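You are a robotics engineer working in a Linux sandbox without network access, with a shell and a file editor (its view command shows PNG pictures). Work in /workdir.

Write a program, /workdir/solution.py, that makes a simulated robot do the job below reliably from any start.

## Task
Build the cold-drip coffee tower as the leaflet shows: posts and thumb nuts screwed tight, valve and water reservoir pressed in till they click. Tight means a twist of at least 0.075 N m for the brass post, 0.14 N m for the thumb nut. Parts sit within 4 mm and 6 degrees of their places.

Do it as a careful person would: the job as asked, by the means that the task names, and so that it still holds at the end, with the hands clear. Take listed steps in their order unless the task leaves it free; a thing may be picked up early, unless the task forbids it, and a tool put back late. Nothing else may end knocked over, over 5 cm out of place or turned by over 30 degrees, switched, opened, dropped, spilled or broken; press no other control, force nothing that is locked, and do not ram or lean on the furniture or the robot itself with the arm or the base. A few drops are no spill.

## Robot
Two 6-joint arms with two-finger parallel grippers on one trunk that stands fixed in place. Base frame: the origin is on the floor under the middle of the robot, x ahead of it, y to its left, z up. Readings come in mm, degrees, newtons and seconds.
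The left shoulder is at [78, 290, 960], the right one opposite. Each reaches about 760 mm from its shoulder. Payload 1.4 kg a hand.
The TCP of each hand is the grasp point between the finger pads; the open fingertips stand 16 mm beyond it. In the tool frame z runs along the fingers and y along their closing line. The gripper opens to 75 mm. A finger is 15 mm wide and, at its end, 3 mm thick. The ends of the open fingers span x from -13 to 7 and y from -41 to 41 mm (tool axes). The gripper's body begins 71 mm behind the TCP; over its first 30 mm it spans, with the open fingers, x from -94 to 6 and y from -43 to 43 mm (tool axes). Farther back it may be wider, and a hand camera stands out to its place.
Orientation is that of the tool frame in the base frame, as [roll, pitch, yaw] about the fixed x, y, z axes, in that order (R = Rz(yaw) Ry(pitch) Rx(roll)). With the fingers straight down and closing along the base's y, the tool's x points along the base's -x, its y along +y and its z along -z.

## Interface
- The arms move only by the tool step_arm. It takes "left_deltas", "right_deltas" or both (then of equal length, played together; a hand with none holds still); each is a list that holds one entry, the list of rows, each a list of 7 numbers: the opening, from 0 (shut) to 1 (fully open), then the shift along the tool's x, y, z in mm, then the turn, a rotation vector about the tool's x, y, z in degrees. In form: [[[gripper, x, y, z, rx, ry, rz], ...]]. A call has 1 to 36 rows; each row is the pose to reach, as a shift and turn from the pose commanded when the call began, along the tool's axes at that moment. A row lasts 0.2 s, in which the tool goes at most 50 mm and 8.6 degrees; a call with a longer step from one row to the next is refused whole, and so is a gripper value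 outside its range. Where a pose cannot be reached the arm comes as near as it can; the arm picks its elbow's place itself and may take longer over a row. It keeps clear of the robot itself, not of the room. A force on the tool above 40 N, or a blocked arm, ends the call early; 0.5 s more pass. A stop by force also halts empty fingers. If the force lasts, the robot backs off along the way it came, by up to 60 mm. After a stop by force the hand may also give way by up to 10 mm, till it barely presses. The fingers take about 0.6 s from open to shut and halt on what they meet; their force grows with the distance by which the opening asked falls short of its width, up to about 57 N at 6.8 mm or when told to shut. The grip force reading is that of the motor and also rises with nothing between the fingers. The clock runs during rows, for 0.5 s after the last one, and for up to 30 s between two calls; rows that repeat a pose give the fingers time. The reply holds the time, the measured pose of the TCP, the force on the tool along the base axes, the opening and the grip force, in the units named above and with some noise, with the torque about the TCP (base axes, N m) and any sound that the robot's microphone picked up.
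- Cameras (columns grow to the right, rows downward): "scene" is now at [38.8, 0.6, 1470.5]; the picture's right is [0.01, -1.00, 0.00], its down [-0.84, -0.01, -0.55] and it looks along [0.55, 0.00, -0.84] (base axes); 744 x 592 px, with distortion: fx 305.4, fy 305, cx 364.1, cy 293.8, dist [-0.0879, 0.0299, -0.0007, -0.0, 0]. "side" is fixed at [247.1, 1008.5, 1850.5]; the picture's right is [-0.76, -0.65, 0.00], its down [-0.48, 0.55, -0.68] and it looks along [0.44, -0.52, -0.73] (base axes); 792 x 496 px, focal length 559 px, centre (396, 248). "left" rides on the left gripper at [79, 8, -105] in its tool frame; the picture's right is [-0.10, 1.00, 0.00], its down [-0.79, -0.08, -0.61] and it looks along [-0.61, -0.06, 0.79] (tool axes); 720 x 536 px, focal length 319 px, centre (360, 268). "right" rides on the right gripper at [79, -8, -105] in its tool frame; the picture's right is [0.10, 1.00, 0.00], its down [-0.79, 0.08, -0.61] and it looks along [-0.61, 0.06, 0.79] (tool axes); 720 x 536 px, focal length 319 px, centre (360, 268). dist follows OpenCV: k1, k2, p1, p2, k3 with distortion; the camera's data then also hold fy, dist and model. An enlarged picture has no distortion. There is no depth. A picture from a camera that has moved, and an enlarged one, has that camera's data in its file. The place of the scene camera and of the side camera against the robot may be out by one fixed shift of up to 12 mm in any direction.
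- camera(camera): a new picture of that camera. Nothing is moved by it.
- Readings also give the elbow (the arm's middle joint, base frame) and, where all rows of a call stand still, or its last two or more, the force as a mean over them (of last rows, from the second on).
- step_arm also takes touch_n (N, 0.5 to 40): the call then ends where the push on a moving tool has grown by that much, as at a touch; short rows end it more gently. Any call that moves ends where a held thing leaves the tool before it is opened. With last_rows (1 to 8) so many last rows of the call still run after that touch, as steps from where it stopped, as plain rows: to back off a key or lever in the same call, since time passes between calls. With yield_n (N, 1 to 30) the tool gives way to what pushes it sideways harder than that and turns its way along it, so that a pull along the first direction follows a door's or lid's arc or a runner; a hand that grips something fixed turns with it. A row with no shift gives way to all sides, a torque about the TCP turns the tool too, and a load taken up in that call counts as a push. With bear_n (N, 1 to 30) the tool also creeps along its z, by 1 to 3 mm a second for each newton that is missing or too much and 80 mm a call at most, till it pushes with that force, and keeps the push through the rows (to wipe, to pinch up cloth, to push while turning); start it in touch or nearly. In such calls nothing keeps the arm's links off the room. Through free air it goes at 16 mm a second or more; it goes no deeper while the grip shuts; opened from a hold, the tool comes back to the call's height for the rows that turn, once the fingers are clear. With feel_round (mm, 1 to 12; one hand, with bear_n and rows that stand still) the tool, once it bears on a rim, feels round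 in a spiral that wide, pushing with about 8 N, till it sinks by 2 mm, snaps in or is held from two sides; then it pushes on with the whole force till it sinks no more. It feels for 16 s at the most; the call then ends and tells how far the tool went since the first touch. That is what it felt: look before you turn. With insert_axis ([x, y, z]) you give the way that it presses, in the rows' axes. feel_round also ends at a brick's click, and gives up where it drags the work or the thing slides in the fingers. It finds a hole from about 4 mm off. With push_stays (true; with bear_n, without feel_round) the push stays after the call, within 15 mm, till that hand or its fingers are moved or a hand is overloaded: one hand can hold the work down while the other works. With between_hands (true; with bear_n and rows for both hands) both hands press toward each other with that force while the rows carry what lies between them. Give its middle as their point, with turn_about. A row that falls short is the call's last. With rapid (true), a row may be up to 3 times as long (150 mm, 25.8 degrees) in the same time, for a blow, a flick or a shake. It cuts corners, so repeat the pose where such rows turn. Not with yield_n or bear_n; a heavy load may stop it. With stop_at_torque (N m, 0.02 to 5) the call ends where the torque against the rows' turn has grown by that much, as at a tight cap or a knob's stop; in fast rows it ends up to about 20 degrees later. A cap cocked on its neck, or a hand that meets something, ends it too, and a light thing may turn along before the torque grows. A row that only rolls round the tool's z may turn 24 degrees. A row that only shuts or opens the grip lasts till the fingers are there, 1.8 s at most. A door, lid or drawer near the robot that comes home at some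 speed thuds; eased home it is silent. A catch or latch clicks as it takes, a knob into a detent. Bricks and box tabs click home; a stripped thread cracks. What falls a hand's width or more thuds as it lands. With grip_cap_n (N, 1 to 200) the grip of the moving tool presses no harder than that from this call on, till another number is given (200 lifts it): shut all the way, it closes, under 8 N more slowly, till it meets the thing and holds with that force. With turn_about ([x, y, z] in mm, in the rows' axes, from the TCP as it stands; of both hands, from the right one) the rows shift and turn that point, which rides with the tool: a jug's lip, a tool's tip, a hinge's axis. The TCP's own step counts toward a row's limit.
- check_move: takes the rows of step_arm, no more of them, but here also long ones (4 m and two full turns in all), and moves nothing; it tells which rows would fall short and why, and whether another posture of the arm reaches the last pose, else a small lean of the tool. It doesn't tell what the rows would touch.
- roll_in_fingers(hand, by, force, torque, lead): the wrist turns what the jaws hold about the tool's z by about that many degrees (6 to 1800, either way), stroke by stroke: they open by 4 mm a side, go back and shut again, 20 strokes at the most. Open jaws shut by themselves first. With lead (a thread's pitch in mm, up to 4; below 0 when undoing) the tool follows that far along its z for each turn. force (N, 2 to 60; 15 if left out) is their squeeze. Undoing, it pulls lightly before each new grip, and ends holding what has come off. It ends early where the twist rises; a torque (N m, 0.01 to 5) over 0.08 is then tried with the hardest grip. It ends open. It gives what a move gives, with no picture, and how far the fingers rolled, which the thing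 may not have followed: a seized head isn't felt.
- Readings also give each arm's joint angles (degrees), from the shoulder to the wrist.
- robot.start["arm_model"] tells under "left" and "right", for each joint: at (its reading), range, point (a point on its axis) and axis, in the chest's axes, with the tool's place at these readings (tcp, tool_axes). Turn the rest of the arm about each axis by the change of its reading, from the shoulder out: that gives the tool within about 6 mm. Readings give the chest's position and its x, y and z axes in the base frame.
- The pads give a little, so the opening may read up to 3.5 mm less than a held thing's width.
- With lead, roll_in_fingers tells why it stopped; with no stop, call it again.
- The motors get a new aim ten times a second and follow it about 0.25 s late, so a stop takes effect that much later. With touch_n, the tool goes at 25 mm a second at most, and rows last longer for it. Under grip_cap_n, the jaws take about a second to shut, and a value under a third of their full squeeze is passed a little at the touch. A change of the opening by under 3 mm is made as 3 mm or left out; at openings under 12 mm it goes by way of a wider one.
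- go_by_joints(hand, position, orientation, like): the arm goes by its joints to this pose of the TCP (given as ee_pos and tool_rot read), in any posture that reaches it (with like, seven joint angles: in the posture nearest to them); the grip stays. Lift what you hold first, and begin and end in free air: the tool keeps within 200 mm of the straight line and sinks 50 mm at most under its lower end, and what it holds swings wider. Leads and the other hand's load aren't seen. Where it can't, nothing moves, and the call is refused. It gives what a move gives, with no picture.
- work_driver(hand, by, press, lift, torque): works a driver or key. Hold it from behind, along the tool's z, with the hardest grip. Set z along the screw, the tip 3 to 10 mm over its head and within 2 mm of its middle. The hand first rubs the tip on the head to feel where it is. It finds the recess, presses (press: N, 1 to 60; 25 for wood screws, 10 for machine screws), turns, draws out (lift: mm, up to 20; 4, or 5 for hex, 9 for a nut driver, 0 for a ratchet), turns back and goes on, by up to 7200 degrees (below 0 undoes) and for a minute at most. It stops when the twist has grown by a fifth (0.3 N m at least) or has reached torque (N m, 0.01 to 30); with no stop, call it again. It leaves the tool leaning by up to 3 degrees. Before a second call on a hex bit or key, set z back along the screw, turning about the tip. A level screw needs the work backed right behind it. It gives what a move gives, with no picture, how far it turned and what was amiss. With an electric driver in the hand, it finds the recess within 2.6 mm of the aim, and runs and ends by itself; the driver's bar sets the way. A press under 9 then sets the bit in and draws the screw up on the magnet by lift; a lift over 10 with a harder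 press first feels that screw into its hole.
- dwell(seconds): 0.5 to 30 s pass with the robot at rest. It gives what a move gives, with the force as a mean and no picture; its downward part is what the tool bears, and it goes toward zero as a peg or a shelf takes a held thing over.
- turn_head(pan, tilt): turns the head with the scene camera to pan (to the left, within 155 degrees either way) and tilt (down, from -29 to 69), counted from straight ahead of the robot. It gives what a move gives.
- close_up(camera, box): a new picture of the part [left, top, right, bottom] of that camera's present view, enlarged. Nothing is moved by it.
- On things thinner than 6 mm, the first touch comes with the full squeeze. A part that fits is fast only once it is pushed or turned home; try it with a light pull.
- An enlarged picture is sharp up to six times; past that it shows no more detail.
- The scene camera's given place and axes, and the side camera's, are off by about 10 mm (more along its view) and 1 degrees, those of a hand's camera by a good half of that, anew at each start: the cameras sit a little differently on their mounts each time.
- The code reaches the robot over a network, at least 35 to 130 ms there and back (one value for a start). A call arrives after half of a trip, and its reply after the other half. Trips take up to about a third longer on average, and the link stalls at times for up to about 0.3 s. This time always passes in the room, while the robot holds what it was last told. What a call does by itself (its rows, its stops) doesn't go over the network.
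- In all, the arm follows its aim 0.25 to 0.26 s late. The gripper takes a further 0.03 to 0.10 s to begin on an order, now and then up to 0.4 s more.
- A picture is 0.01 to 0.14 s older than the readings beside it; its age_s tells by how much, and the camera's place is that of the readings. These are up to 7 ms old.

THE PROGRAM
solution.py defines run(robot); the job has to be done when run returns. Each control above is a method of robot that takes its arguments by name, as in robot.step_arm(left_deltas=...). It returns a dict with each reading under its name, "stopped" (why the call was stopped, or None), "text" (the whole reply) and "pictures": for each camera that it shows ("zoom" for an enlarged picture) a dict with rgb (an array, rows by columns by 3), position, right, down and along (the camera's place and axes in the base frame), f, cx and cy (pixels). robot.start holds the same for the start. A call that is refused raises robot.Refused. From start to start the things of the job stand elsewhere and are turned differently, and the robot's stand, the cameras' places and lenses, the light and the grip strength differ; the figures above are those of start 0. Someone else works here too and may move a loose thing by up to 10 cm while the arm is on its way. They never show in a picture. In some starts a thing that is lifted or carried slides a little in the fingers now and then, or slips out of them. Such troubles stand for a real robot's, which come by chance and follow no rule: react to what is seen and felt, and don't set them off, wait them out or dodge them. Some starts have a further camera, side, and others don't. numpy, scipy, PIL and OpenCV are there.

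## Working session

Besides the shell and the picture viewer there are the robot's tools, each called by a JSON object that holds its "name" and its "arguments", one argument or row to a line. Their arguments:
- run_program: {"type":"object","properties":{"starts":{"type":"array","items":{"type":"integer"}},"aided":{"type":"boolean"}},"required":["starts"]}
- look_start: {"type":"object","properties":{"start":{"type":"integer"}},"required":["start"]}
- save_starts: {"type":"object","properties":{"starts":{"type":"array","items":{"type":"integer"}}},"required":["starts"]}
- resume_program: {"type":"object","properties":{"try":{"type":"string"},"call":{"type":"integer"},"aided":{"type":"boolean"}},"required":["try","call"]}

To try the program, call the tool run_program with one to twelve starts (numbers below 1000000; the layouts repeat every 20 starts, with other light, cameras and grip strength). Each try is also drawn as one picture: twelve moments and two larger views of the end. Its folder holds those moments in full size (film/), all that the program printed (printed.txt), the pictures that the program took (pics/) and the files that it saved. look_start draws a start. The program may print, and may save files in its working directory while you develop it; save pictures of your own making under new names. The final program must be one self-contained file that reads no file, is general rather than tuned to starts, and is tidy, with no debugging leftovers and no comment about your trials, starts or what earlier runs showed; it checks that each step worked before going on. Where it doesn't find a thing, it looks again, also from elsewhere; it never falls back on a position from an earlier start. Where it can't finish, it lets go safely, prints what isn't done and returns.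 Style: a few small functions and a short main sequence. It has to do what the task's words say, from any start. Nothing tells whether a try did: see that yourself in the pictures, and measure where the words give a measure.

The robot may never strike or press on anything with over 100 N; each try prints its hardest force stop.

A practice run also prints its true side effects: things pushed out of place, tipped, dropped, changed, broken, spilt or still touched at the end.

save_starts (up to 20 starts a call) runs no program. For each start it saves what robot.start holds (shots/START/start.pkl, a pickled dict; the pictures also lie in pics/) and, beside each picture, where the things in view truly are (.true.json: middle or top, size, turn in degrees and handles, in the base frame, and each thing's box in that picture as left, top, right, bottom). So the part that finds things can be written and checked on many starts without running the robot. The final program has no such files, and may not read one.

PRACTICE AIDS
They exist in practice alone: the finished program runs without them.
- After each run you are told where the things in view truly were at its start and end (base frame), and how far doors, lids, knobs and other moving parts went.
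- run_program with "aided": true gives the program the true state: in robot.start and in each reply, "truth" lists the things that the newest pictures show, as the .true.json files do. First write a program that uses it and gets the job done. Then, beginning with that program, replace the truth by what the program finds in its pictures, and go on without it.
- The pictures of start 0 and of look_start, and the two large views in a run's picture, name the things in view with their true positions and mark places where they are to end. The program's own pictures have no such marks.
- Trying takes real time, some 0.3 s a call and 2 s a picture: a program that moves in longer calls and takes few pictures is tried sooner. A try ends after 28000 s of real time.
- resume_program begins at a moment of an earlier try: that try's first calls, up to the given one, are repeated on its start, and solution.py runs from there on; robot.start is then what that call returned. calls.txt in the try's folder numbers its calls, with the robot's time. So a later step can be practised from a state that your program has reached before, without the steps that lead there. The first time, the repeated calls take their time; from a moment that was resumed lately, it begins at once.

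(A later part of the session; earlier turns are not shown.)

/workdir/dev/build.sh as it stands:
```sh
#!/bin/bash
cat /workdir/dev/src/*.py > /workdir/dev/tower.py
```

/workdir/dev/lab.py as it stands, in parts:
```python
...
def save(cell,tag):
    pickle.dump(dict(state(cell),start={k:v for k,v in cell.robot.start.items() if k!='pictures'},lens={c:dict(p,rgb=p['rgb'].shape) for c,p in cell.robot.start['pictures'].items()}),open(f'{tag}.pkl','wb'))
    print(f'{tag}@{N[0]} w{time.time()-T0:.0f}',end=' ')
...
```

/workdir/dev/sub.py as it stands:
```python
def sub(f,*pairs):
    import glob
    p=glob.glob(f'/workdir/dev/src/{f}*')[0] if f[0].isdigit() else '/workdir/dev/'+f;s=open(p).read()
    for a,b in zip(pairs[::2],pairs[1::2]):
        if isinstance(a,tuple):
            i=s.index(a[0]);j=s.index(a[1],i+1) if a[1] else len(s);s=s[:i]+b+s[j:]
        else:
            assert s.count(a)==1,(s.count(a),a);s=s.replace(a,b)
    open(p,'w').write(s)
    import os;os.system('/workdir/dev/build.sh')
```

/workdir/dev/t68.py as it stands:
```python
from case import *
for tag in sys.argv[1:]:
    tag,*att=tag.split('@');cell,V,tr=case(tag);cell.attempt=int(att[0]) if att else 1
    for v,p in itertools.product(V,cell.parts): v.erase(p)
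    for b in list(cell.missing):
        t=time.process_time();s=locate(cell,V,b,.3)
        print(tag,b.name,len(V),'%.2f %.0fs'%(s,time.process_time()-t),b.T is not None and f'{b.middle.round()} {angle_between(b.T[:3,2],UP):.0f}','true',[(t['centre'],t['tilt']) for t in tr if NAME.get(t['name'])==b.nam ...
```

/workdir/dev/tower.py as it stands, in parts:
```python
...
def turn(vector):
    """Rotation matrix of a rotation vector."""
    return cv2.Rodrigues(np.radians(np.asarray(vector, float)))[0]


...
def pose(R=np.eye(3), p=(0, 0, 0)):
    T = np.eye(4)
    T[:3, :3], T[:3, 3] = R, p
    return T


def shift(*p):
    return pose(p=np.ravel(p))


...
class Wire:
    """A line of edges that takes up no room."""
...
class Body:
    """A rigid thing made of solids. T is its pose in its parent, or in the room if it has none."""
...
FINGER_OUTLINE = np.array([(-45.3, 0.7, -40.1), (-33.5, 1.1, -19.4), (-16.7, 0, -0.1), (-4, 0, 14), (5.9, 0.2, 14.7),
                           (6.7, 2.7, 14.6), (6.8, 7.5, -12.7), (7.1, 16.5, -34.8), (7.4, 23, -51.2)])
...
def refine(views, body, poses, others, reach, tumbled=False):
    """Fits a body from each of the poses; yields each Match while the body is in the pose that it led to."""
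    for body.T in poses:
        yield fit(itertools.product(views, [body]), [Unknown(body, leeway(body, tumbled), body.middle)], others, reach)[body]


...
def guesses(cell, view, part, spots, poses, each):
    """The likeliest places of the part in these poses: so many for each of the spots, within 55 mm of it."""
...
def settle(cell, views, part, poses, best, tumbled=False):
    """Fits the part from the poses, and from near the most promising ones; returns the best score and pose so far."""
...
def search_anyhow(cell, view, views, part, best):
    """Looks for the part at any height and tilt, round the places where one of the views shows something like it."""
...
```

```bash
cd /workdir/dev; cat > e1.py <<'EOF'
from sub import sub
sub('60','''def triangulated(view, views, part):''','''def search_askew(cell, views, part, places, best):
    """Looks for the part leaning on each of these places."""
    leans = [turn((x, y, 0)) for x, y in itertools.product(range(-30, 31, 5 if part.name in LONG else 10), repeat=2)]
    for place in places:
        if best[0] < cell.sure:
            poses = [pose(lean @ place[:3, :3]) for lean in leans]
            found = [T for view in views for T in guesses(cell, view, part, place[None, :3, 3], poses, 6)]
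            best = settle(cell, views, part, found, best, True)
    return best


def triangulated(view, views, part):''','''    for view in views if views[1:] else ():
        best = search_anyhow(cell, view, views, part, best) if best[0] < cell.sure else best
''','''    if views[1:]:
        best = search_askew(cell, views, part, places, best)
        for view in views:
            best = search_anyhow(cell, view, views, part, best) if best[0] < cell.sure else best
''')
EOF
python3 e1.py; export OMP_NUM_THREADS=1 OPENBLAS_NUM_THREADS=1; (timeout 550 python3 t68.py 122:232 122:260 122:407 > /tmp/o1.txt 2>&1 &  timeout 550 python3 t68.py 122:289 122:316 122:335 > /tmp/o2.txt 2>&1; wait); cat /tmp/o1.txt /tmp/o2.txt
```

```text
post 0.92; 122:232 post 3 0.92 187s [588. -16. 870.] 22 true [([577.0, 119.0, 872.0], 0), ([592.0, -10.0, 870.0], 21)]
post 0.91; 122:260 post 3 0.91 179s [588. -16. 870.] 22 true [([577.0, 119.0, 872.0], 0), ([592.0, -10.0, 870.0], 21)]
post 0.76; 122:289 post 3 0.76 197s [591. -16. 868.] 23 true [([577.0, 119.0, 872.0], 0), ([592.0, -10.0, 870.0], 21)]
post 0.9; 122:316 post 3 0.90 175s [589. -16. 870.] 22 true [([577.0, 119.0, 872.0], 0), ([592.0, -10.0, 870.0], 21)]
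```

```bash
cd /workdir/dev; cat exp3.py conf.py stub.py; cat ../solution.py; grep -n "def restore" -A25 lab.py; grep -n "def save" -A14 lab.py
```

```text
"""whole job under the harness; conf.py: FROM (step to resume at, None = whole), TO"""
from lab import *
import lab,re,conf
KNOWN=set()
_get=Spy.__getattr__
def get(s,k):
    f=_get(s,k)
    def g(**a):
        r=f(**a)
        for line in r['text'].splitlines():
            key=re.sub(r'[-\d.]+','',line)[:60]
            if key not in KNOWN or re.search('sound|click|thud|crack|hear|left the|slid',line):
                KNOWN.add(key)
                with open('odd.txt','a') as o: print(N[0],k,line[:300],file=o)
        return r
    return g
Spy.__getattr__=get
def report(cell,name):
    if not cell.robot.truth: return
    cell.view(cell.head);b=[t for t in cell.robot.truth if NAME.get(t['name'])=='base']
    for t in cell.robot.truth:
        if NAME.get(t['name'])==name and b and length(np.subtract(t['centre'],b[0]['centre'])[:2])<100: print(name,(rot('z',-b[0]['yaw'])@np.subtract(t['centre'],[*b[0]['centre'][:2],0])).round().astype(int),t['tilt'] or '',end='')
    print(end='| ')
_do=tower.do_step
def do_step(cell,name,x,*a):
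    k=STEPS.index((name,x));save(cell,f'step{k}');note('STEP',k,name)
    if k>=conf.TO: raise SystemError('stop')
    WATCH[:]=[1] if name in conf.WATCH and cell.robot.truth else [];CELL[:]=[cell]
    _do(cell,name,x,*a);report(cell,name)
tower.do_step=do_step
_init=Trouble.__init__
def init(s,*a):
    _init(s,*a);note('TROUBLE',*a,[f.name for f in traceback.extract_stack()[-7:-1]])
Trouble.__init__=init
@guarded
def run(robot):
    k=conf.FROM
    if k is not None:
        cell=restore(robot,getattr(conf,'STATE',None) or latest(f'step{k}'));tower.Cell=lambda r:cell;tower.get_ready=lambda c:None;tower.STEPS=STEPS[k:]
    tower.run(robot)
import os
FROM=None;TO=99;WATCH=[];SEED=0;LIMIT=3300;CHANCE=0
DROPS=("post","flask","wide shelf","chamber","nut","valve","reservoir") if os.getcwd()[-2:] in ('20','22','25','27') else ("chamber","filter","spreader","narrow shelf","nut","valve","reservoir","cover")
import sys
sys.path.insert(0,'/workdir/dev')
from exp3 import run
import sys
sys.path.insert(0,'/workdir/dev')
from exp7 import run
28:def restore(robot,path):
29-    S=pickle.load(open(path,'rb'));robot=robot or Fake()
30-    robot.start=dict(S['start'],pictures={c:dict(p,rgb=np.zeros(p['rgb'],np.uint8)) for c,p in S['lens'].items()})
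31-    cell=Cell(robot);cell.head.T=S['head'];N[0]=S['n'];vars(cell).update(S['extra'])
32-    cell.parts=[]
33-    for n,T,_ in S['parts']:
34-        b=next(b for b in cell.missing if b.name==n);b.T=T;cell.missing.remove(b);cell.parts.append(b)
35-    cell.furniture=[Body(n,FURNITURE.get(n,TRUNK),T) for n,T in S['furn']]
36-    B=cell.parts+cell.furniture+[a.hand for a in cell.arms]
37-    for b,(_,_,p) in zip(cell.parts,S['parts']): b.parent=None if p is None else B[p]
38-    for a,d in zip(cell.arms,S['arms']):
39-        d=dict(d);a.camera.T=d.pop('cam');a.frame.T=d.pop('fr');h=d.pop('held');vars(a).update(d);a.held=None if h is None else B[h];a.show(a.posture,a.gap)
40-    return cell
41-T0=time.time()
42-_step=Arm.step
43-def step(a,rows,**o):
44-    r=_step(a,rows,**o);n=a.name
45-    LOG.append(dict(n=N[0],t=r['time_s'],arm=n,rows=len(rows),cmd=a.command,read=a.reading,j=np.delete(r[n+'_joint angles'],2),pos=r[n+'_ee_pos'],way=a.way.copy(),gap=a.gap,hand=a.hand.world,F=r.get(n+'_mean force',r[n+'_wrist_force']),M=r[n+'_ft_torque'],grip=r[n+'_finger_force']))
46-    l=LOG[-1]
47-    with open('moves.txt','a') as f: print(l['n'],l['t'],n[0],len(rows),'p',l['hand'][:3,3].round(1),'lag',None if l['cmd'] is None else l['cmd']-l['read'],''.join('-0+'[int(w)+1] for w in a.way),'bias',np.r_[a.sag,a.drag],'gap',a.gap,l['grip'],'F',l['F'],l['M'],file=f)
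48-    return r
49-Arm.step=step
50-_refit=Cell.refit
51-def refit(cell,views,freedoms,*a,**k):
52-    before={b:b.T.copy() for b in freedoms};hands=[x.hand.world for x in cell.arms];S=state(cell)
53-    m=_refit(cell,views,freedoms,*a,**k)
23:def save(cell,tag):
24-    pickle.dump(dict(state(cell),start={k:v for k,v in cell.robot.start.items() if k!='pictures'},lens={c:dict(p,rgb=p['rgb'].shape) for c,p in cell.robot.start['pictures'].items()}),open(f'{tag}.pkl','wb'))
25-    print(f'{tag}@{N[0]} w{time.time()-T0:.0f}',end=' ')
26-class Fake:
27-    Refused=Exception;t=0
28-def restore(robot,path):
29-    S=pickle.load(open(path,'rb'));robot=robot or Fake()
30-    robot.start=dict(S['start'],pictures={c:dict(p,rgb=np.zeros(p['rgb'],np.uint8)) for c,p in S['lens'].items()})
31-    cell=Cell(robot);cell.head.T=S['head'];N[0]=S['n'];vars(cell).update(S['extra'])
32-    cell.parts=[]
33-    for n,T,_ in S['parts']:
34-        b=next(b for b in cell.missing if b.name==n);b.T=T;cell.missing.remove(b);cell.parts.append(b)
35-    cell.furniture=[Body(n,FURNITURE.get(n,TRUNK),T) for n,T in S['furn']]
36-    B=cell.parts+cell.furniture+[a.hand for a in cell.arms]
37-    for b,(_,_,p) in zip(cell.parts,S['parts']): b.parent=None if p is None else B[p]
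```

```bash
cd /workdir/dev; cp stub.py ../solution.py; cat > conf.py <<'EOF'
FROM=1;TO=3;WATCH=[];SEED=0;LIMIT=3300;CHANCE=0;STATE='/workdir/runs/039_start122/case220.pkl'
EOF
```

```text
(no output)
```

{"name": "resume_program", "arguments": {
  "try": "039_start122",
  "call": 220
}}

```text
start 122: the program ran to its end; ended at 813 s after 204 calls; force stops 0; side effects: none; picture: runs/040_start122/film.png
truly, at the start (base frame, mm): drip tower base middle [567.0, 45.0, 755.0], turned -98.0 degrees; wide-holed shelf middle [446.0, 66.0, 746.0], turned -97.0 degrees; narrow-holed shelf middle [296.0, 58.0, 746.0], turned 80.0 degrees; coffee flask middle [466.0, 217.0, 777.0], turned -178.0 degrees; amber brewing chamber middle [484.0, 344.0, 773.0], turned 90.0 degrees; steel filter middle [397.0, -104.0, 759.0], turned 132.0 degrees; drip spreader middle [612.0, 222.0, 749.0], turned -13.0 degrees; reservoir cover middle [399.0, 333.0, 754.0], turned 178.0 degrees; brass post middle [548.0, -242.0, 876.0], turned -98.0 degrees; thumb nut middle [475.0, -221.0, 776.0], turned -98.0 degrees; brass post middle [538.0, -306.0, 876.0], turned -98.0 degrees; thumb nut middle [466.0, -286.0, 776.0], turned -98.0 degrees; drip valve middle [361.0, 12.0, 756.0], turned -9.0 degrees; water reservoir middle [347.0, 122.0, 768.0], turned 163.0 degrees; menu stand middle [428.0, 640.0, 1006.0], turned -106.0 degrees; parts block middle [516.0, -217.0, 757.0], turned -98.0 degrees
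truly, at the end (base frame, mm): drip tower base middle [567.0, 45.0, 755.0], turned -98.0 degrees; wide-holed shelf middle [446.0, 66.0, 746.0], turned -97.0 degrees; narrow-holed shelf middle [296.0, 58.0, 746.0], turned 80.0 degrees; coffee flask middle [567.0, 43.0, 797.0], turned 170.0 degrees; amber brewing chamber middle [484.0, 344.0, 773.0], turned 90.0 degrees; steel filter middle [397.0, -104.0, 759.0], turned 132.0 degrees; drip spreader middle [612.0, 222.0, 749.0], turned -13.0 degrees; reservoir cover middle [399.0, 333.0, 754.0], turned 178.0 degrees; brass post middle [577.0, 119.0, 872.0], turned -58.0 degrees; thumb nut middle [475.0, -221.0, 776.0], turned -98.0 degrees; brass post middle [557.0, -29.0, 872.0], turned -95.0 degrees; thumb nut middle [465.0, -285.0, 776.0], turned -98.0 degrees; drip valve middle [361.0, 12.0, 756.0], turned -9.0 degrees; water reservoir middle [347.0, 122.0, 768.0], turned 163.0 degrees; parts block middle [516.0, -217.0, 757.0], turned -98.0 degrees; leaflet middle [762.0, 159.0, 873.0], turned -97.0 degrees
step1@220 w528 post 0.66; Trying the post again: the post is not where it was expected.
post 0.21; post 0.9; The post is screwed down, with a twist of 0.18 N m.
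step2@382 w1425 step3@424 w1529 Traceback (most recent call last):
  File "/workdir/dev/lab.py", line 73, in run
    try: f(Spy(robot))
         ~^^^^^^^^^^^^
  File "/workdir/dev/exp3.py", line 40, in run
    tower.run(robot)
    ~~~~~~~~~^^^^^^^
  File "/workdir/dev/tower.py", line 2178, in run
    do_step(cell, *steps[0])
    ~~~~~~~^^^^^^^^^^^^^^^^^
  File "/workdir/dev/exp3.py", line 27, in do_step
    if k>=conf.TO: raise SystemError('stop')
                   ^^^^^^^^^^^^^^^^^^^^^^^^^
SystemError: stop
```

```bash
cd /workdir/dev; awk 'length>135 {print FILENAME": "FNR": "length}' src/*.py; head -40 tower.py; python3 -m pyflakes tower.py 2>&1 | head; grep -n -i -E "open\(|pickle|truth|start [0-9]|run 0|trial run|debug" tower.py | head
```

```text
src/45_cell.py: 192: 142
src/60_survey.py: 184: 136
"""Builds the cold-drip coffee tower. Lengths are in mm, angles in degrees, forces in N.

Every part is a known solid whose edges are fitted to the pictures. The same fit tells where
the hands truly are, so each grasp and each insertion is lined up by sight and checked by sight.
"""
import collections
import contextlib
import functools
import heapq
import itertools

import cv2
import numpy as np
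from scipy.optimize import least_squares
from scipy.spatial import ConvexHull, cKDTree
from scipy.spatial.transform import Rotation

TABLE = 740.0
UP = np.array([0.0, 0.0, 1.0])
DICE = np.random.default_rng(0)


class Trouble(Exception):
    """A step did not work out."""


class NoWay(Trouble):
    """No free path was found."""


# ---------------------------------------------------------------- geometry

def unit(v):
    v = np.asarray(v, float)
    return v / np.maximum(np.linalg.norm(v, axis=-1, keepdims=True), 1e-12)


def length(v):
    return np.linalg.norm(v, axis=-1)

python3.13: No module named pyflakes
826:        truest = tool_pose((420, 300 * self.side, 810), 0, 85)  # where the readings are nearest to the truth
```

```bash
cd /workdir/dev; cat > e1.py <<'EOF'
from sub import sub
sub('45','''            outlines = [Body("outline", [Wire(FINGER_OUTLINE * [1, side, 1])], shift(0, side * arm.gap / 2, 0), arm.hand) for side in (1, -1)]
''','''            outlines = [Body("outline", [Wire(FINGER_OUTLINE * [1, side, 1])], shift(0, side * arm.gap / 2, 0), arm.hand)
                        for side in (1, -1)]
''')
sub('60','''    found = [triangulated(view, views, part) for _ in refine([view], part, guesses(cell, view, part, spots, attitudes, 4), [], 4, True)]
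''','''    poses = guesses(cell, view, part, spots, attitudes, 4)
    found = [triangulated(view, views, part) for _ in refine([view], part, poses, [], 4, True)]
''')
EOF
python3 e1.py; cp tower.py tower_v10.py; cp tower.py ../solution.py; python3 -c "import ast;ast.parse(open('/workdir/solution.py').read())"; cat > conf.py <<'EOF'
FROM=None;TO=99;WATCH=[];SEED=0;LIMIT=3300;CHANCE=0
EOF
```

```text
(no output)
```

{"name": "run_program", "arguments": {
  "starts": [140,141,142,143,144,145,146,147,148,149]
}}

```text
start 140: the program ran to its end; ended at 1997 s after 1179 calls; force stops 0; side effects: none; picture: runs/041_start140/film.png
truly, at the start (base frame, mm): drip tower base middle [637.0, 41.0, 755.0], turned -98.0 degrees; wide-holed shelf middle [512.0, 39.0, 746.0], turned -98.0 degrees; narrow-holed shelf middle [362.0, -55.0, 746.0], turned 62.0 degrees; coffee flask middle [407.0, 155.0, 777.0], turned -158.0 degrees; amber brewing chamber middle [454.0, 301.0, 773.0], turned 19.0 degrees; steel filter middle [440.0, -137.0, 759.0], turned -101.0 degrees; drip spreader middle [621.0, 204.0, 749.0], turned -122.0 degrees; reservoir cover middle [595.0, 350.0, 754.0], turned 116.0 degrees; brass post middle [564.0, -237.0, 876.0], turned -105.0 degrees; thumb nut middle [495.0, -208.0, 776.0], turned -105.0 degrees; brass post middle [548.0, -299.0, 876.0], turned -105.0 degrees; thumb nut middle [478.0, -271.0, 776.0], turned -105.0 degrees; drip valve middle [516.0, -126.0, 766.0], turned -105.0 degrees; water reservoir middle [454.0, 116.0, 769.0], turned 154.0 degrees; parts block middle [536.0, -208.0, 757.0], turned -105.0 degrees
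truly, at the end (base frame, mm): drip tower base middle [637.0, 40.0, 755.0], turned -98.0 degrees; wide-holed shelf middle [637.0, 40.0, 856.0], turned -98.0 degrees; narrow-holed shelf middle [637.0, 41.0, 971.0], turned 82.0 degrees; coffee flask middle [638.0, 40.0, 797.0], turned -158.0 degrees; amber brewing chamber middle [637.0, 41.0, 879.0], turned -5.0 degrees; steel filter middle [638.0, 42.0, 885.0], turned -74.0 degrees; drip spreader middle [638.0, 41.0, 915.0], turned -132.0 degrees; reservoir cover middle [636.0, 40.0, 1081.0], turned 26.0 degrees; brass post middle [647.0, 114.0, 872.0], turned -73.0 degrees; thumb nut middle [647.0, 114.0, 989.0], turned -121.0 degrees; brass post middle [627.0, -34.0, 872.0], turned -85.0 degrees; thumb nut middle [627.0, -34.0, 989.0], turned -120.0 degrees; drip valve middle [637.0, 41.0, 979.0], turned -84.0 degrees; water reservoir middle [637.0, 41.0, 1031.0], turned 60.0 degrees
The post is screwed down, with a twist of 0.30 N m.
The post is screwed down, with a twist of 0.15 N m.
The nut is screwed down, with a twist of 0.42 N m.
The nut is screwed down, with a twist of 0.36 N m.
The tower is built.

start 141: the program ran to its end; ended at 1907 s after 1102 calls; force stops 0; side effects: none; picture: runs/041_start141/film.png
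truly, at the start (base frame, mm): drip tower base middle [531.0, 13.0, 755.0], turned -94.0 degrees; wide-holed shelf middle [425.0, 24.0, 746.0], turned -93.0 degrees; narrow-holed shelf middle [312.0, 40.0, 746.0], turned -107.0 degrees; coffee flask middle [484.0, 310.0, 777.0], turned 1.0 degrees; amber brewing chamber middle [358.0, 214.0, 773.0], turned 158.0 degrees; steel filter middle [270.0, -121.0, 759.0], turned 68.0 degrees; drip spreader middle [548.0, 205.0, 749.0], turned 18.0 degrees; reservoir cover middle [345.0, 306.0, 754.0], turned -22.0 degrees; brass post middle [528.0, -246.0, 876.0], turned -96.0 degrees; thumb nut middle [455.0, -228.0, 776.0], turned -96.0 degrees; brass post middle [522.0, -311.0, 876.0], turned -96.0 degrees; thumb nut middle [448.0, -293.0, 776.0], turned -96.0 degrees; drip valve middle [342.0, -115.0, 756.0], turned -46.0 degrees; water reservoir middle [528.0, -155.0, 792.0], turned -96.0 degrees; parts block middle [496.0, -222.0, 757.0], turned -96.0 degrees; menu stand middle [381.0, 611.0, 1006.0], turned -104.0 degrees
truly, at the end (base frame, mm): drip tower base middle [530.0, 12.0, 755.0], turned -95.0 degrees; wide-holed shelf middle [530.0, 12.0, 856.0], turned -95.0 degrees; narrow-holed shelf middle [530.0, 13.0, 971.0], turned -95.0 degrees; coffee flask middle [530.0, 12.0, 797.0], turned -9.0 degrees; amber brewing chamber middle [531.0, 13.0, 879.0], turned 135.0 degrees; steel filter middle [531.0, 14.0, 885.0], turned 97.0 degrees; drip spreader middle [531.0, 12.0, 915.0], turned -3.0 degrees; reservoir cover middle [531.0, 13.0, 1081.0], turned -101.0 degrees; brass post middle [536.0, 87.0, 872.0], turned -66.0 degrees; thumb nut middle [536.0, 87.0, 989.0], turned -90.0 degrees; brass post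 middle [523.0, -62.0, 872.0], turned -68.0 degrees; thumb nut middle [523.0, -62.0, 989.0], turned -114.0 degrees; drip valve middle [530.0, 13.0, 979.0], turned -135.0 degrees; water reservoir middle [530.0, 13.0, 1031.0], turned -98.0 degrees; menu stand middle [381.0, 611.0, 1006.0], turned -104.0 degrees
truly, parts that move: till key seven slides from 0 (shut) to 4 (open) mm: -0 at the start, -0 to -0 on the way, -0 at the end
The post is screwed down, with a twist of 0.24 N m.
The post is screwed down, with a twist of 0.25 N m.
The nut is screwed down, with a twist of 0.44 N m.
The nut is screwed down, with a twist of 0.38 N m.
The tower is built.

start 142: the program ran to its end; ended at 1828 s after 1121 calls; force stops 0; side effects: none; picture: runs/041_start142/film.png
truly, at the start (base frame, mm): drip tower base middle [567.0, 45.0, 755.0], turned -98.0 degrees; wide-holed shelf middle [446.0, 66.0, 746.0], turned -97.0 degrees; narrow-holed shelf middle [296.0, 58.0, 746.0], turned 80.0 degrees; coffee flask middle [466.0, 217.0, 777.0], turned -178.0 degrees; amber brewing chamber middle [484.0, 344.0, 773.0], turned 90.0 degrees; steel filter middle [397.0, -104.0, 759.0], turned 132.0 degrees; drip spreader middle [612.0, 222.0, 749.0], turned -13.0 degrees; reservoir cover middle [399.0, 333.0, 754.0], turned 178.0 degrees; brass post middle [548.0, -242.0, 876.0], turned -98.0 degrees; thumb nut middle [475.0, -221.0, 776.0], turned -98.0 degrees; brass post middle [538.0, -306.0, 876.0], turned -98.0 degrees; thumb nut middle [466.0, -286.0, 776.0], turned -98.0 degrees; drip valve middle [361.0, 12.0, 756.0], turned -9.0 degrees; water reservoir middle [347.0, 122.0, 768.0], turned 163.0 degrees; parts block middle [516.0,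 -217.0, 757.0], turned -98.0 degrees; menu stand middle [428.0, 640.0, 1006.0], turned -106.0 degrees
truly, at the end (base frame, mm): drip tower base middle [567.0, 45.0, 755.0], turned -98.0 degrees; wide-holed shelf middle [567.0, 44.0, 856.0], turned -98.0 degrees; narrow-holed shelf middle [567.0, 46.0, 971.0], turned 82.0 degrees; coffee flask middle [568.0, 44.0, 797.0], turned 162.0 degrees; amber brewing chamber middle [568.0, 45.0, 879.0], turned 50.0 degrees; steel filter middle [567.0, 44.0, 885.0], turned 154.0 degrees; drip spreader middle [568.0, 44.0, 915.0], turned -33.0 degrees; reservoir cover middle [568.0, 46.0, 1081.0], turned 138.0 degrees; brass post middle [577.0, 119.0, 872.0], turned -57.0 degrees; thumb nut middle [577.0, 119.0, 989.0], turned -87.0 degrees; brass post middle [557.0, -30.0, 872.0], turned -68.0 degrees; thumb nut middle [557.0, -30.0, 989.0], turned -83.0 degrees; drip valve middle [567.0, 46.0, 979.0], turned -152.0 degrees; water reservoir middle [567.0, 46.0, 1031.0], turned 10.0 degrees; menu stand middle [428.0, 640.0, 1006.0], turned -106.0 degrees
The post is screwed down, with a twist of 0.31 N m.
The post is screwed down, with a twist of 0.22 N m.
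The nut is screwed down, with a twist of 0.40 N m.
The nut is screwed down, with a twist of 0.31 N m.
The tower is built.

start 143: the program ran to its end; ended at 1874 s after 1048 calls; force stops 0; side effects: none; picture: runs/041_start143/film.png
truly, at the start (base frame, mm): drip tower base middle [573.0, -63.0, 755.0], turned -120.0 degrees; wide-holed shelf middle [469.0, -3.0, 746.0], turned -120.0 degrees; narrow-holed shelf middle [403.0, 87.0, 746.0], turned 48.0 degrees; coffee flask middle [602.0, 84.0, 777.0], turned 151.0 degrees; amber brewing chamber middle [528.0, 119.0, 773.0], turned -124.0 degrees; steel filter middle [281.0, -91.0, 759.0], turned -95.0 degrees; drip spreader middle [460.0, 223.0, 749.0], turned 0.0 degrees; reservoir cover middle [708.0, 179.0, 754.0], turned -75.0 degrees; brass post middle [442.0, -284.0, 876.0], turned -120.0 degrees; thumb nut middle [382.0, -238.0, 776.0], turned -120.0 degrees; brass post middle [410.0, -340.0, 876.0], turned -120.0 degrees; thumb nut middle [350.0, -294.0, 776.0], turned -120.0 degrees; drip valve middle [389.0, -115.0, 756.0], turned -156.0 degrees; water reservoir middle [414.0, 40.0, 771.0], turned 170.0 degrees; parts block middle [422.0, -249.0, 757.0], turned -120.0 degrees; leaflet middle [573.0, -424.0, 873.0], turned 60.0 degrees
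truly, at the end (base frame, mm): drip tower base middle [572.0, -63.0, 755.0], turned -120.0 degrees; wide-holed shelf middle [573.0, -62.0, 856.0], turned -120.0 degrees; narrow-holed shelf middle [573.0, -62.0, 971.0], turned 60.0 degrees; coffee flask middle [573.0, -64.0, 797.0], turned 142.0 degrees; amber brewing chamber middle [573.0, -61.0, 879.0], turned -134.0 degrees; steel filter middle [571.0, -61.0, 885.0], turned -155.0 degrees; drip spreader middle [574.0, -61.0, 915.0], turned -30.0 degrees; reservoir cover middle [572.0, -62.0, 1081.0], turned 155.0 degrees; brass post middle [610.0, 2.0, 872.0], turned -90.0 degrees; thumb nut middle [610.0, 2.0, 989.0], turned -129.0 degrees; brass post middle [535.0, -127.0, 872.0], turned -86.0 degrees; thumb nut middle [535.0, -127.0, 989.0], turned -139.0 degrees; drip valve middle [573.0, -62.0, 979.0], turned 133.0 degrees; water reservoir middle [573.0, -62.0, 1031.0], turned -125.0 degrees
The post is screwed down, with a twist of 0.25 N m.
The post is screwed down, with a twist of 0.23 N m.
The nut is screwed down, with a twist of 0.32 N m.
The nut is screwed down, with a twist of 0.40 N m.
The tower is built.

start 144: the program ran to its end; ended at 1856 s after 1074 calls; force stops 0; side effects: none; picture: runs/041_start144/film.png
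truly, at the start (base frame, mm): drip tower base middle [570.0, -165.0, 755.0], turned -103.0 degrees; wide-holed shelf middle [430.0, -150.0, 746.0], turned -108.0 degrees; narrow-holed shelf middle [293.0, -80.0, 746.0], turned 80.0 degrees; coffee flask middle [445.0, 20.0, 777.0], turned 83.0 degrees; amber brewing chamber middle [419.0, 141.0, 773.0], turned -158.0 degrees; steel filter middle [420.0, -287.0, 759.0], turned 75.0 degrees; drip spreader middle [675.0, 149.0, 749.0], turned 135.0 degrees; reservoir cover middle [581.0, 10.0, 754.0], turned 43.0 degrees; brass post middle [529.0, -449.0, 876.0], turned -104.0 degrees; thumb nut middle [459.0, -421.0, 776.0], turned -104.0 degrees; brass post middle [513.0, -512.0, 876.0], turned -104.0 degrees; thumb nut middle [443.0, -484.0, 776.0], turned -104.0 degrees; drip valve middle [479.0, -339.0, 766.0], turned -104.0 degrees; water reservoir middle [541.0, -359.0, 792.0], turned -104.0 degrees; menu stand middle [505.0, 441.0, 1006.0], turned -111.0 degrees; parts block middle [500.0, -421.0, 757.0], turned -104.0 degrees
truly, at the end (base frame, mm): drip tower base middle [571.0, -164.0, 755.0], turned -104.0 degrees; wide-holed shelf middle [571.0, -164.0, 856.0], turned -105.0 degrees; narrow-holed shelf middle [570.0, -163.0, 971.0], turned 75.0 degrees; coffee flask middle [571.0, -164.0, 797.0], turned 54.0 degrees; amber brewing chamber middle [572.0, -163.0, 879.0], turned 160.0 degrees; steel filter middle [570.0, -162.0, 885.0], turned 95.0 degrees; drip spreader middle [572.0, -162.0, 915.0], turned 97.0 degrees; reservoir cover middle [570.0, -163.0, 1081.0], turned 34.0 degrees; brass post middle [589.0, -92.0, 872.0], turned -64.0 degrees; thumb nut middle [589.0, -92.0, 989.0], turned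 -103.0 degrees; brass post middle [552.0, -237.0, 872.0], turned -75.0 degrees; thumb nut middle [552.0, -237.0, 989.0], turned -114.0 degrees; drip valve middle [570.0, -163.0, 979.0], turned -84.0 degrees; water reservoir middle [570.0, -163.0, 1031.0], turned -84.0 degrees
truly, parts that move: till key seven slides from 0 (shut) to 4 (open) mm: -0 at the start, -0 to -0 on the way, -0 at the end
The post is screwed down, with a twist of 0.14 N m.
The post is screwed down, with a twist of 0.16 N m.
Trying the spreader again: the spreader had to be laid better first.
Trying the spreader again: the spreader had to be laid better first.
Trying the spreader again: the spreader had to be laid better first.
The nut is screwed down, with a twist of 0.85 N m.
The nut is screwed down, with a twist of 0.41 N m.
The tower is built.

start 145: the program ran to its end; ended at 1964 s after 1068 calls; force stops 0; side effects: none; picture: runs/041_start145/film.png
truly, at the start (base frame, mm): drip tower base middle [589.0, 80.0, 755.0], turned -85.0 degrees; wide-holed shelf middle [472.0, 92.0, 746.0], turned -91.0 degrees; narrow-holed shelf middle [339.0, -43.0, 746.0], turned 80.0 degrees; coffee flask middle [483.0, 392.0, 777.0], turned 88.0 degrees; amber brewing chamber middle [393.0, 361.0, 773.0], turned 83.0 degrees; steel filter middle [445.0, -35.0, 759.0], turned -92.0 degrees; drip spreader middle [521.0, 273.0, 749.0], turned 178.0 degrees; reservoir cover middle [448.0, 234.0, 754.0], turned 179.0 degrees; brass post middle [584.0, -168.0, 876.0], turned -91.0 degrees; thumb nut middle [510.0, -156.0, 776.0], turned -91.0 degrees; brass post middle [583.0, -233.0, 876.0], turned -91.0 degrees; thumb nut middle [508.0, -221.0, 776.0], turned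 -91.0 degrees; drip valve middle [645.0, -85.0, 756.0], turned 55.0 degrees; water reservoir middle [346.0, 165.0, 769.0], turned 142.0 degrees; parts block middle [550.0, -147.0, 757.0], turned -91.0 degrees; menu stand middle [386.0, 664.0, 1006.0], turned -99.0 degrees
truly, at the end (base frame, mm): drip tower base middle [588.0, 80.0, 755.0], turned -86.0 degrees; wide-holed shelf middle [587.0, 79.0, 856.0], turned -86.0 degrees; narrow-holed shelf middle [588.0, 80.0, 971.0], turned 94.0 degrees; coffee flask middle [589.0, 79.0, 797.0], turned -14.0 degrees; amber brewing chamber middle [588.0, 80.0, 879.0], turned 52.0 degrees; steel filter middle [587.0, 80.0, 885.0], turned -73.0 degrees; drip spreader middle [587.0, 80.0, 915.0], turned 157.0 degrees; reservoir cover middle [588.0, 81.0, 1081.0], turned 37.0 degrees; brass post middle [583.0, 154.0, 872.0], turned -62.0 degrees; thumb nut middle [583.0, 154.0, 989.0], turned -82.0 degrees; brass post middle [593.0, 5.0, 872.0], turned -72.0 degrees; thumb nut middle [593.0, 5.0, 989.0], turned -114.0 degrees; drip valve middle [588.0, 80.0, 979.0], turned -151.0 degrees; water reservoir middle [588.0, 80.0, 1031.0], turned 173.0 degrees; menu stand middle [386.0, 664.0, 1006.0], turned -99.0 degrees
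The post is screwed down, with a twist of 0.16 N m.
The post is screwed down, with a twist of 0.27 N m.
The nut is screwed down, with a twist of 0.40 N m.
The nut is screwed down, with a twist of 0.40 N m.
Trying the valve again: the valve had to be laid better first.
Trying the cover again: the cover is not where it was expected.
The tower is built.

start 146: the program ran to its end; ended at 1916 s after 1117 calls; force stops 0; side effects: none; picture: runs/041_start146/film.png
truly, at the start (base frame, mm): drip tower base middle [628.0, -3.0, 755.0], turned -102.0 degrees; wide-holed shelf middle [519.0, 37.0, 746.0], turned -103.0 degrees; narrow-holed shelf middle [441.0, 69.0, 746.0], turned -101.0 degrees; coffee flask middle [585.0, 184.0, 777.0], turned -15.0 degrees; amber brewing chamber middle [680.0, 169.0, 773.0], turned -141.0 degrees; steel filter middle [393.0, -108.0, 759.0], turned -37.0 degrees; drip spreader middle [492.0, 266.0, 749.0], turned -18.0 degrees; reservoir cover middle [643.0, 285.0, 754.0], turned 170.0 degrees; brass post middle [575.0, -259.0, 876.0], turned -84.0 degrees; thumb nut middle [500.0, -257.0, 776.0], turned -84.0 degrees; brass post middle [582.0, -324.0, 876.0], turned -84.0 degrees; thumb nut middle [507.0, -322.0, 776.0], turned -84.0 degrees; drip valve middle [355.0, 63.0, 756.0], turned 49.0 degrees; water reservoir middle [462.0, -29.0, 771.0], turned -136.0 degrees; menu stand middle [549.0, 615.0, 1006.0], turned -111.0 degrees; parts block middle [538.0, -243.0, 757.0], turned -84.0 degrees
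truly, at the end (base frame, mm): drip tower base middle [627.0, -3.0, 755.0], turned -102.0 degrees; wide-holed shelf middle [627.0, -3.0, 856.0], turned -103.0 degrees; narrow-holed shelf middle [628.0, -3.0, 971.0], turned -103.0 degrees; coffee flask middle [629.0, -3.0, 797.0], turned -25.0 degrees; amber brewing chamber middle [628.0, -3.0, 879.0], turned -160.0 degrees; steel filter middle [627.0, -3.0, 885.0], turned -16.0 degrees; drip spreader middle [629.0, -3.0, 915.0], turned -48.0 degrees; reservoir cover middle [627.0, -3.0, 1081.0], turned 110.0 degrees; brass post middle [643.0, 70.0, 872.0], turned -65.0 degrees; thumb nut middle [643.0, 70.0, 989.0], turned -89.0 degrees; brass post middle [611.0, -76.0, 872.0], turned -55.0 degrees; thumb nut middle [611.0, -76.0, 989.0], turned -79.0 degrees; drip valve middle [628.0, -3.0, 979.0], turned 157.0 degrees; water reservoir middle [628.0, -3.0, 1031.0], turned 178.0 degrees
The post is screwed down, with a twist of 0.28 N m.
The post is screwed down, with a twist of 0.34 N m.
The nut is screwed down, with a twist of 0.43 N m.
The nut is screwed down, with a twist of 0.27 N m.
The tower is built.

start 147: the program ran to its end; ended at 1816 s after 1063 calls; force stops 0; side effects: none; picture: runs/041_start147/film.png
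truly, at the start (base frame, mm): drip tower base middle [562.0, 250.0, 755.0], turned -80.0 degrees; wide-holed shelf middle [442.0, 248.0, 746.0], turned -81.0 degrees; narrow-holed shelf middle [342.0, 159.0, 746.0], turned -84.0 degrees; coffee flask middle [424.0, 461.0, 777.0], turned 89.0 degrees; amber brewing chamber middle [539.0, 411.0, 773.0], turned -128.0 degrees; steel filter middle [393.0, 3.0, 759.0], turned 11.0 degrees; drip spreader middle [296.0, 314.0, 749.0], turned 162.0 degrees; reservoir cover middle [308.0, 417.0, 754.0], turned 97.0 degrees; brass post middle [665.0, -41.0, 876.0], turned -73.0 degrees; thumb nut middle [591.0, -53.0, 776.0], turned -73.0 degrees; brass post middle [684.0, -103.0, 876.0], turned -73.0 degrees; thumb nut middle [609.0, -116.0, 776.0], turned -73.0 degrees; drip valve middle [501.0, 19.0, 756.0], turned -12.0 degrees; water reservoir middle [629.0, 42.0, 792.0], turned -73.0 degrees; menu stand middle [233.0, 722.0, 1006.0], turned -85.0 degrees; leaflet middle [717.0, 393.0, 873.0], turned -77.0 degrees
truly, at the end (base frame, mm): drip tower base middle [562.0, 250.0, 755.0], turned -80.0 degrees; wide-holed shelf middle [561.0, 251.0, 856.0], turned -80.0 degrees; narrow-holed shelf middle [562.0, 251.0, 971.0], turned -81.0 degrees; coffee flask middle [563.0, 250.0, 797.0], turned 59.0 degrees; amber brewing chamber middle [561.0, 251.0, 879.0], turned -149.0 degrees; steel filter middle [561.0, 249.0, 885.0], turned 52.0 degrees; drip spreader middle [561.0, 250.0, 915.0], turned -148.0 degrees; reservoir cover middle [562.0, 250.0, 1081.0], turned 27.0 degrees; brass post middle [549.0, 324.0, 872.0], turned -30.0 degrees; thumb nut middle [549.0, 324.0, 989.0], turned -58.0 degrees; brass post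 middle [575.0, 176.0, 872.0], turned -52.0 degrees; thumb nut middle [575.0, 176.0, 989.0], turned -70.0 degrees; drip valve middle [562.0, 251.0, 979.0], turned 154.0 degrees; water reservoir middle [562.0, 251.0, 1031.0], turned -52.0 degrees; menu stand middle [233.0, 722.0, 1006.0], turned -85.0 degrees
The post is screwed down, with a twist of 0.20 N m.
The post is screwed down, with a twist of 0.36 N m.
Trying the chamber again: the right arm is off its course.
The nut is screwed down, with a twist of 0.36 N m.
The nut is screwed down, with a twist of 0.35 N m.
The tower is built.

start 148: the program ran to its end; ended at 1782 s after 1026 calls; force stops 0; side effects: none; picture: runs/041_start148/film.png
truly, at the start (base frame, mm): drip tower base middle [566.0, 101.0, 755.0], turned -104.0 degrees; wide-holed shelf middle [460.0, 118.0, 746.0], turned -100.0 degrees; narrow-holed shelf middle [350.0, 137.0, 746.0], turned -115.0 degrees; coffee flask middle [393.0, 375.0, 777.0], turned 171.0 degrees; amber brewing chamber middle [492.0, 393.0, 773.0], turned -18.0 degrees; steel filter middle [308.0, -5.0, 759.0], turned -142.0 degrees; drip spreader middle [444.0, 277.0, 749.0], turned 124.0 degrees; reservoir cover middle [616.0, 304.0, 754.0], turned -133.0 degrees; brass post middle [558.0, -206.0, 876.0], turned -96.0 degrees; thumb nut middle [484.0, -189.0, 776.0], turned -96.0 degrees; brass post middle [551.0, -271.0, 876.0], turned -96.0 degrees; thumb nut middle [478.0, -253.0, 776.0], turned -96.0 degrees; drip valve middle [384.0, -34.0, 756.0], turned 104.0 degrees; water reservoir middle [372.0, 18.0, 769.0], turned -103.0 degrees; parts block middle [525.0, -183.0, 757.0], turned -96.0 degrees; leaflet middle [703.0,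 -243.0, 873.0], turned 80.0 degrees
truly, at the end (base frame, mm): drip tower base middle [561.0, 101.0, 755.0], turned -106.0 degrees; wide-holed shelf middle [561.0, 102.0, 856.0], turned -106.0 degrees; narrow-holed shelf middle [560.0, 102.0, 971.0], turned -106.0 degrees; coffee flask middle [562.0, 101.0, 797.0], turned 129.0 degrees; amber brewing chamber middle [559.0, 101.0, 879.0], turned -60.0 degrees; steel filter middle [561.0, 101.0, 885.0], turned -114.0 degrees; drip spreader middle [560.0, 101.0, 915.0], turned 101.0 degrees; reservoir cover middle [560.0, 101.0, 1081.0], turned -154.0 degrees; brass post middle [582.0, 173.0, 872.0], turned -67.0 degrees; thumb nut middle [582.0, 173.0, 989.0], turned -109.0 degrees; brass post middle [540.0, 29.0, 872.0], turned -68.0 degrees; thumb nut middle [540.0, 29.0, 989.0], turned -106.0 degrees; drip valve middle [560.0, 102.0, 979.0], turned -145.0 degrees; water reservoir middle [560.0, 102.0, 1031.0], turned -36.0 degrees; menu stand middle [459.0, 696.0, 1006.0], turned -108.0 degrees
The post is screwed down, with a twist of 0.27 N m.
The post is screwed down, with a twist of 0.15 N m.
The nut is screwed down, with a twist of 0.40 N m.
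The nut is screwed down, with a twist of 0.41 N m.
The tower is built.

start 149: the program ran to its end; ended at 1918 s after 1085 calls; force stops 0; side effects: none; picture: runs/041_start149/film.png
truly, at the start (base frame, mm): drip tower base middle [619.0, -89.0, 755.0], turned -93.0 degrees; wide-holed shelf middle [504.0, -72.0, 746.0], turned -89.0 degrees; narrow-holed shelf middle [417.0, -65.0, 746.0], turned -94.0 degrees; coffee flask middle [441.0, 114.0, 777.0], turned -158.0 degrees; amber brewing chamber middle [531.0, 219.0, 773.0], turned 77.0 degrees; steel filter middle [473.0, -241.0, 759.0], turned -154.0 degrees; drip spreader middle [667.0, 90.0, 749.0], turned -176.0 degrees; reservoir cover middle [544.0, 109.0, 754.0], turned 130.0 degrees; brass post middle [630.0, -344.0, 876.0], turned -87.0 degrees; thumb nut middle [555.0, -338.0, 776.0], turned -87.0 degrees; brass post middle [634.0, -409.0, 876.0], turned -87.0 degrees; thumb nut middle [558.0, -403.0, 776.0], turned -87.0 degrees; drip valve middle [550.0, -253.0, 766.0], turned -87.0 degrees; water reservoir middle [346.0, -238.0, 769.0], turned -105.0 degrees; menu stand middle [426.0, 495.0, 1006.0], turned -100.0 degrees
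truly, at the end (base frame, mm): drip tower base middle [617.0, -89.0, 755.0], turned -94.0 degrees; wide-holed shelf middle [618.0, -89.0, 856.0], turned -94.0 degrees; narrow-holed shelf middle [618.0, -88.0, 971.0], turned -94.0 degrees; coffee flask middle [617.0, -88.0, 797.0], turned 164.0 degrees; amber brewing chamber middle [619.0, -89.0, 879.0], turned 47.0 degrees; steel filter middle [618.0, -90.0, 885.0], turned -153.0 degrees; drip spreader middle [620.0, -89.0, 915.0], turned 144.0 degrees; reservoir cover middle [618.0, -89.0, 1081.0], turned -11.0 degrees; brass post middle [622.0, -14.0, 872.0], turned -47.0 degrees; thumb nut middle [622.0, -15.0, 989.0], turned -83.0 degrees; brass post middle [613.0, -164.0, 872.0], turned -68.0 degrees; thumb nut middle [613.0, -164.0, 989.0], turned -83.0 degrees; drip valve middle [618.0, -88.0, 979.0], turned -87.0 degrees; water reservoir middle [618.0, -88.0, 1031.0], turned -166.0 degrees; menu stand middle [426.0, 495.0, 1006.0], turned -100.0 degrees
truly, parts that move: till key seven slides from 0 (shut) to 4 (open) mm: -0 at the start, -0 to -0 on the way, -0 at the end
The post is screwed down, with a twist of 0.19 N m.
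The post is screwed down, with a twist of 0.30 N m.
Trying the spreader again: the spreader had to be laid better first.
Trying the nut again: the nut had to be laid better first.
The nut is screwed down, with a twist of 0.37 N m.
The nut is screwed down, with a twist of 0.40 N m.
The tower is built.
```

```bash
cd /workdir; python3 -c "
from PIL import Image
im=Image.open('runs/041_start147/film.png');print(im.size);im.thumbnail((1500,1500));im.save('/tmp/a.png')"; df -h /workdir | tail -1; du -sh runs/041_start147
```

```text
(1280, 1000)
/dev/vda        252G   11G   72G  13% /
261M	runs/041_start147
```

View /tmp/a.png

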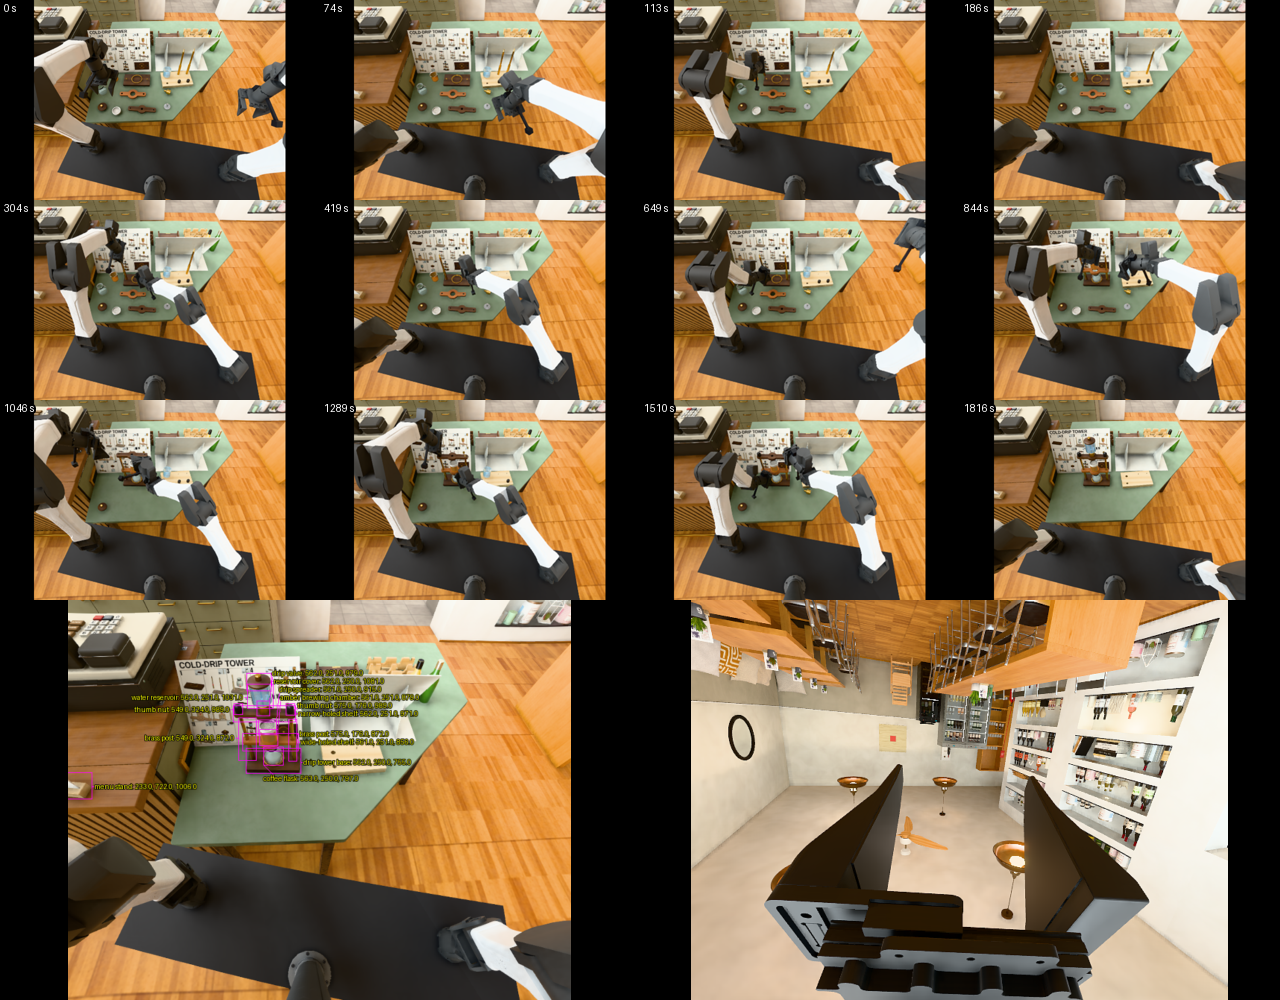

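```bash
cd /workdir; cmp solution.py dev/tower_v10.py && echo same; ls runs | tail -3
```

```text
same
041_start147
041_start148
041_start149
```

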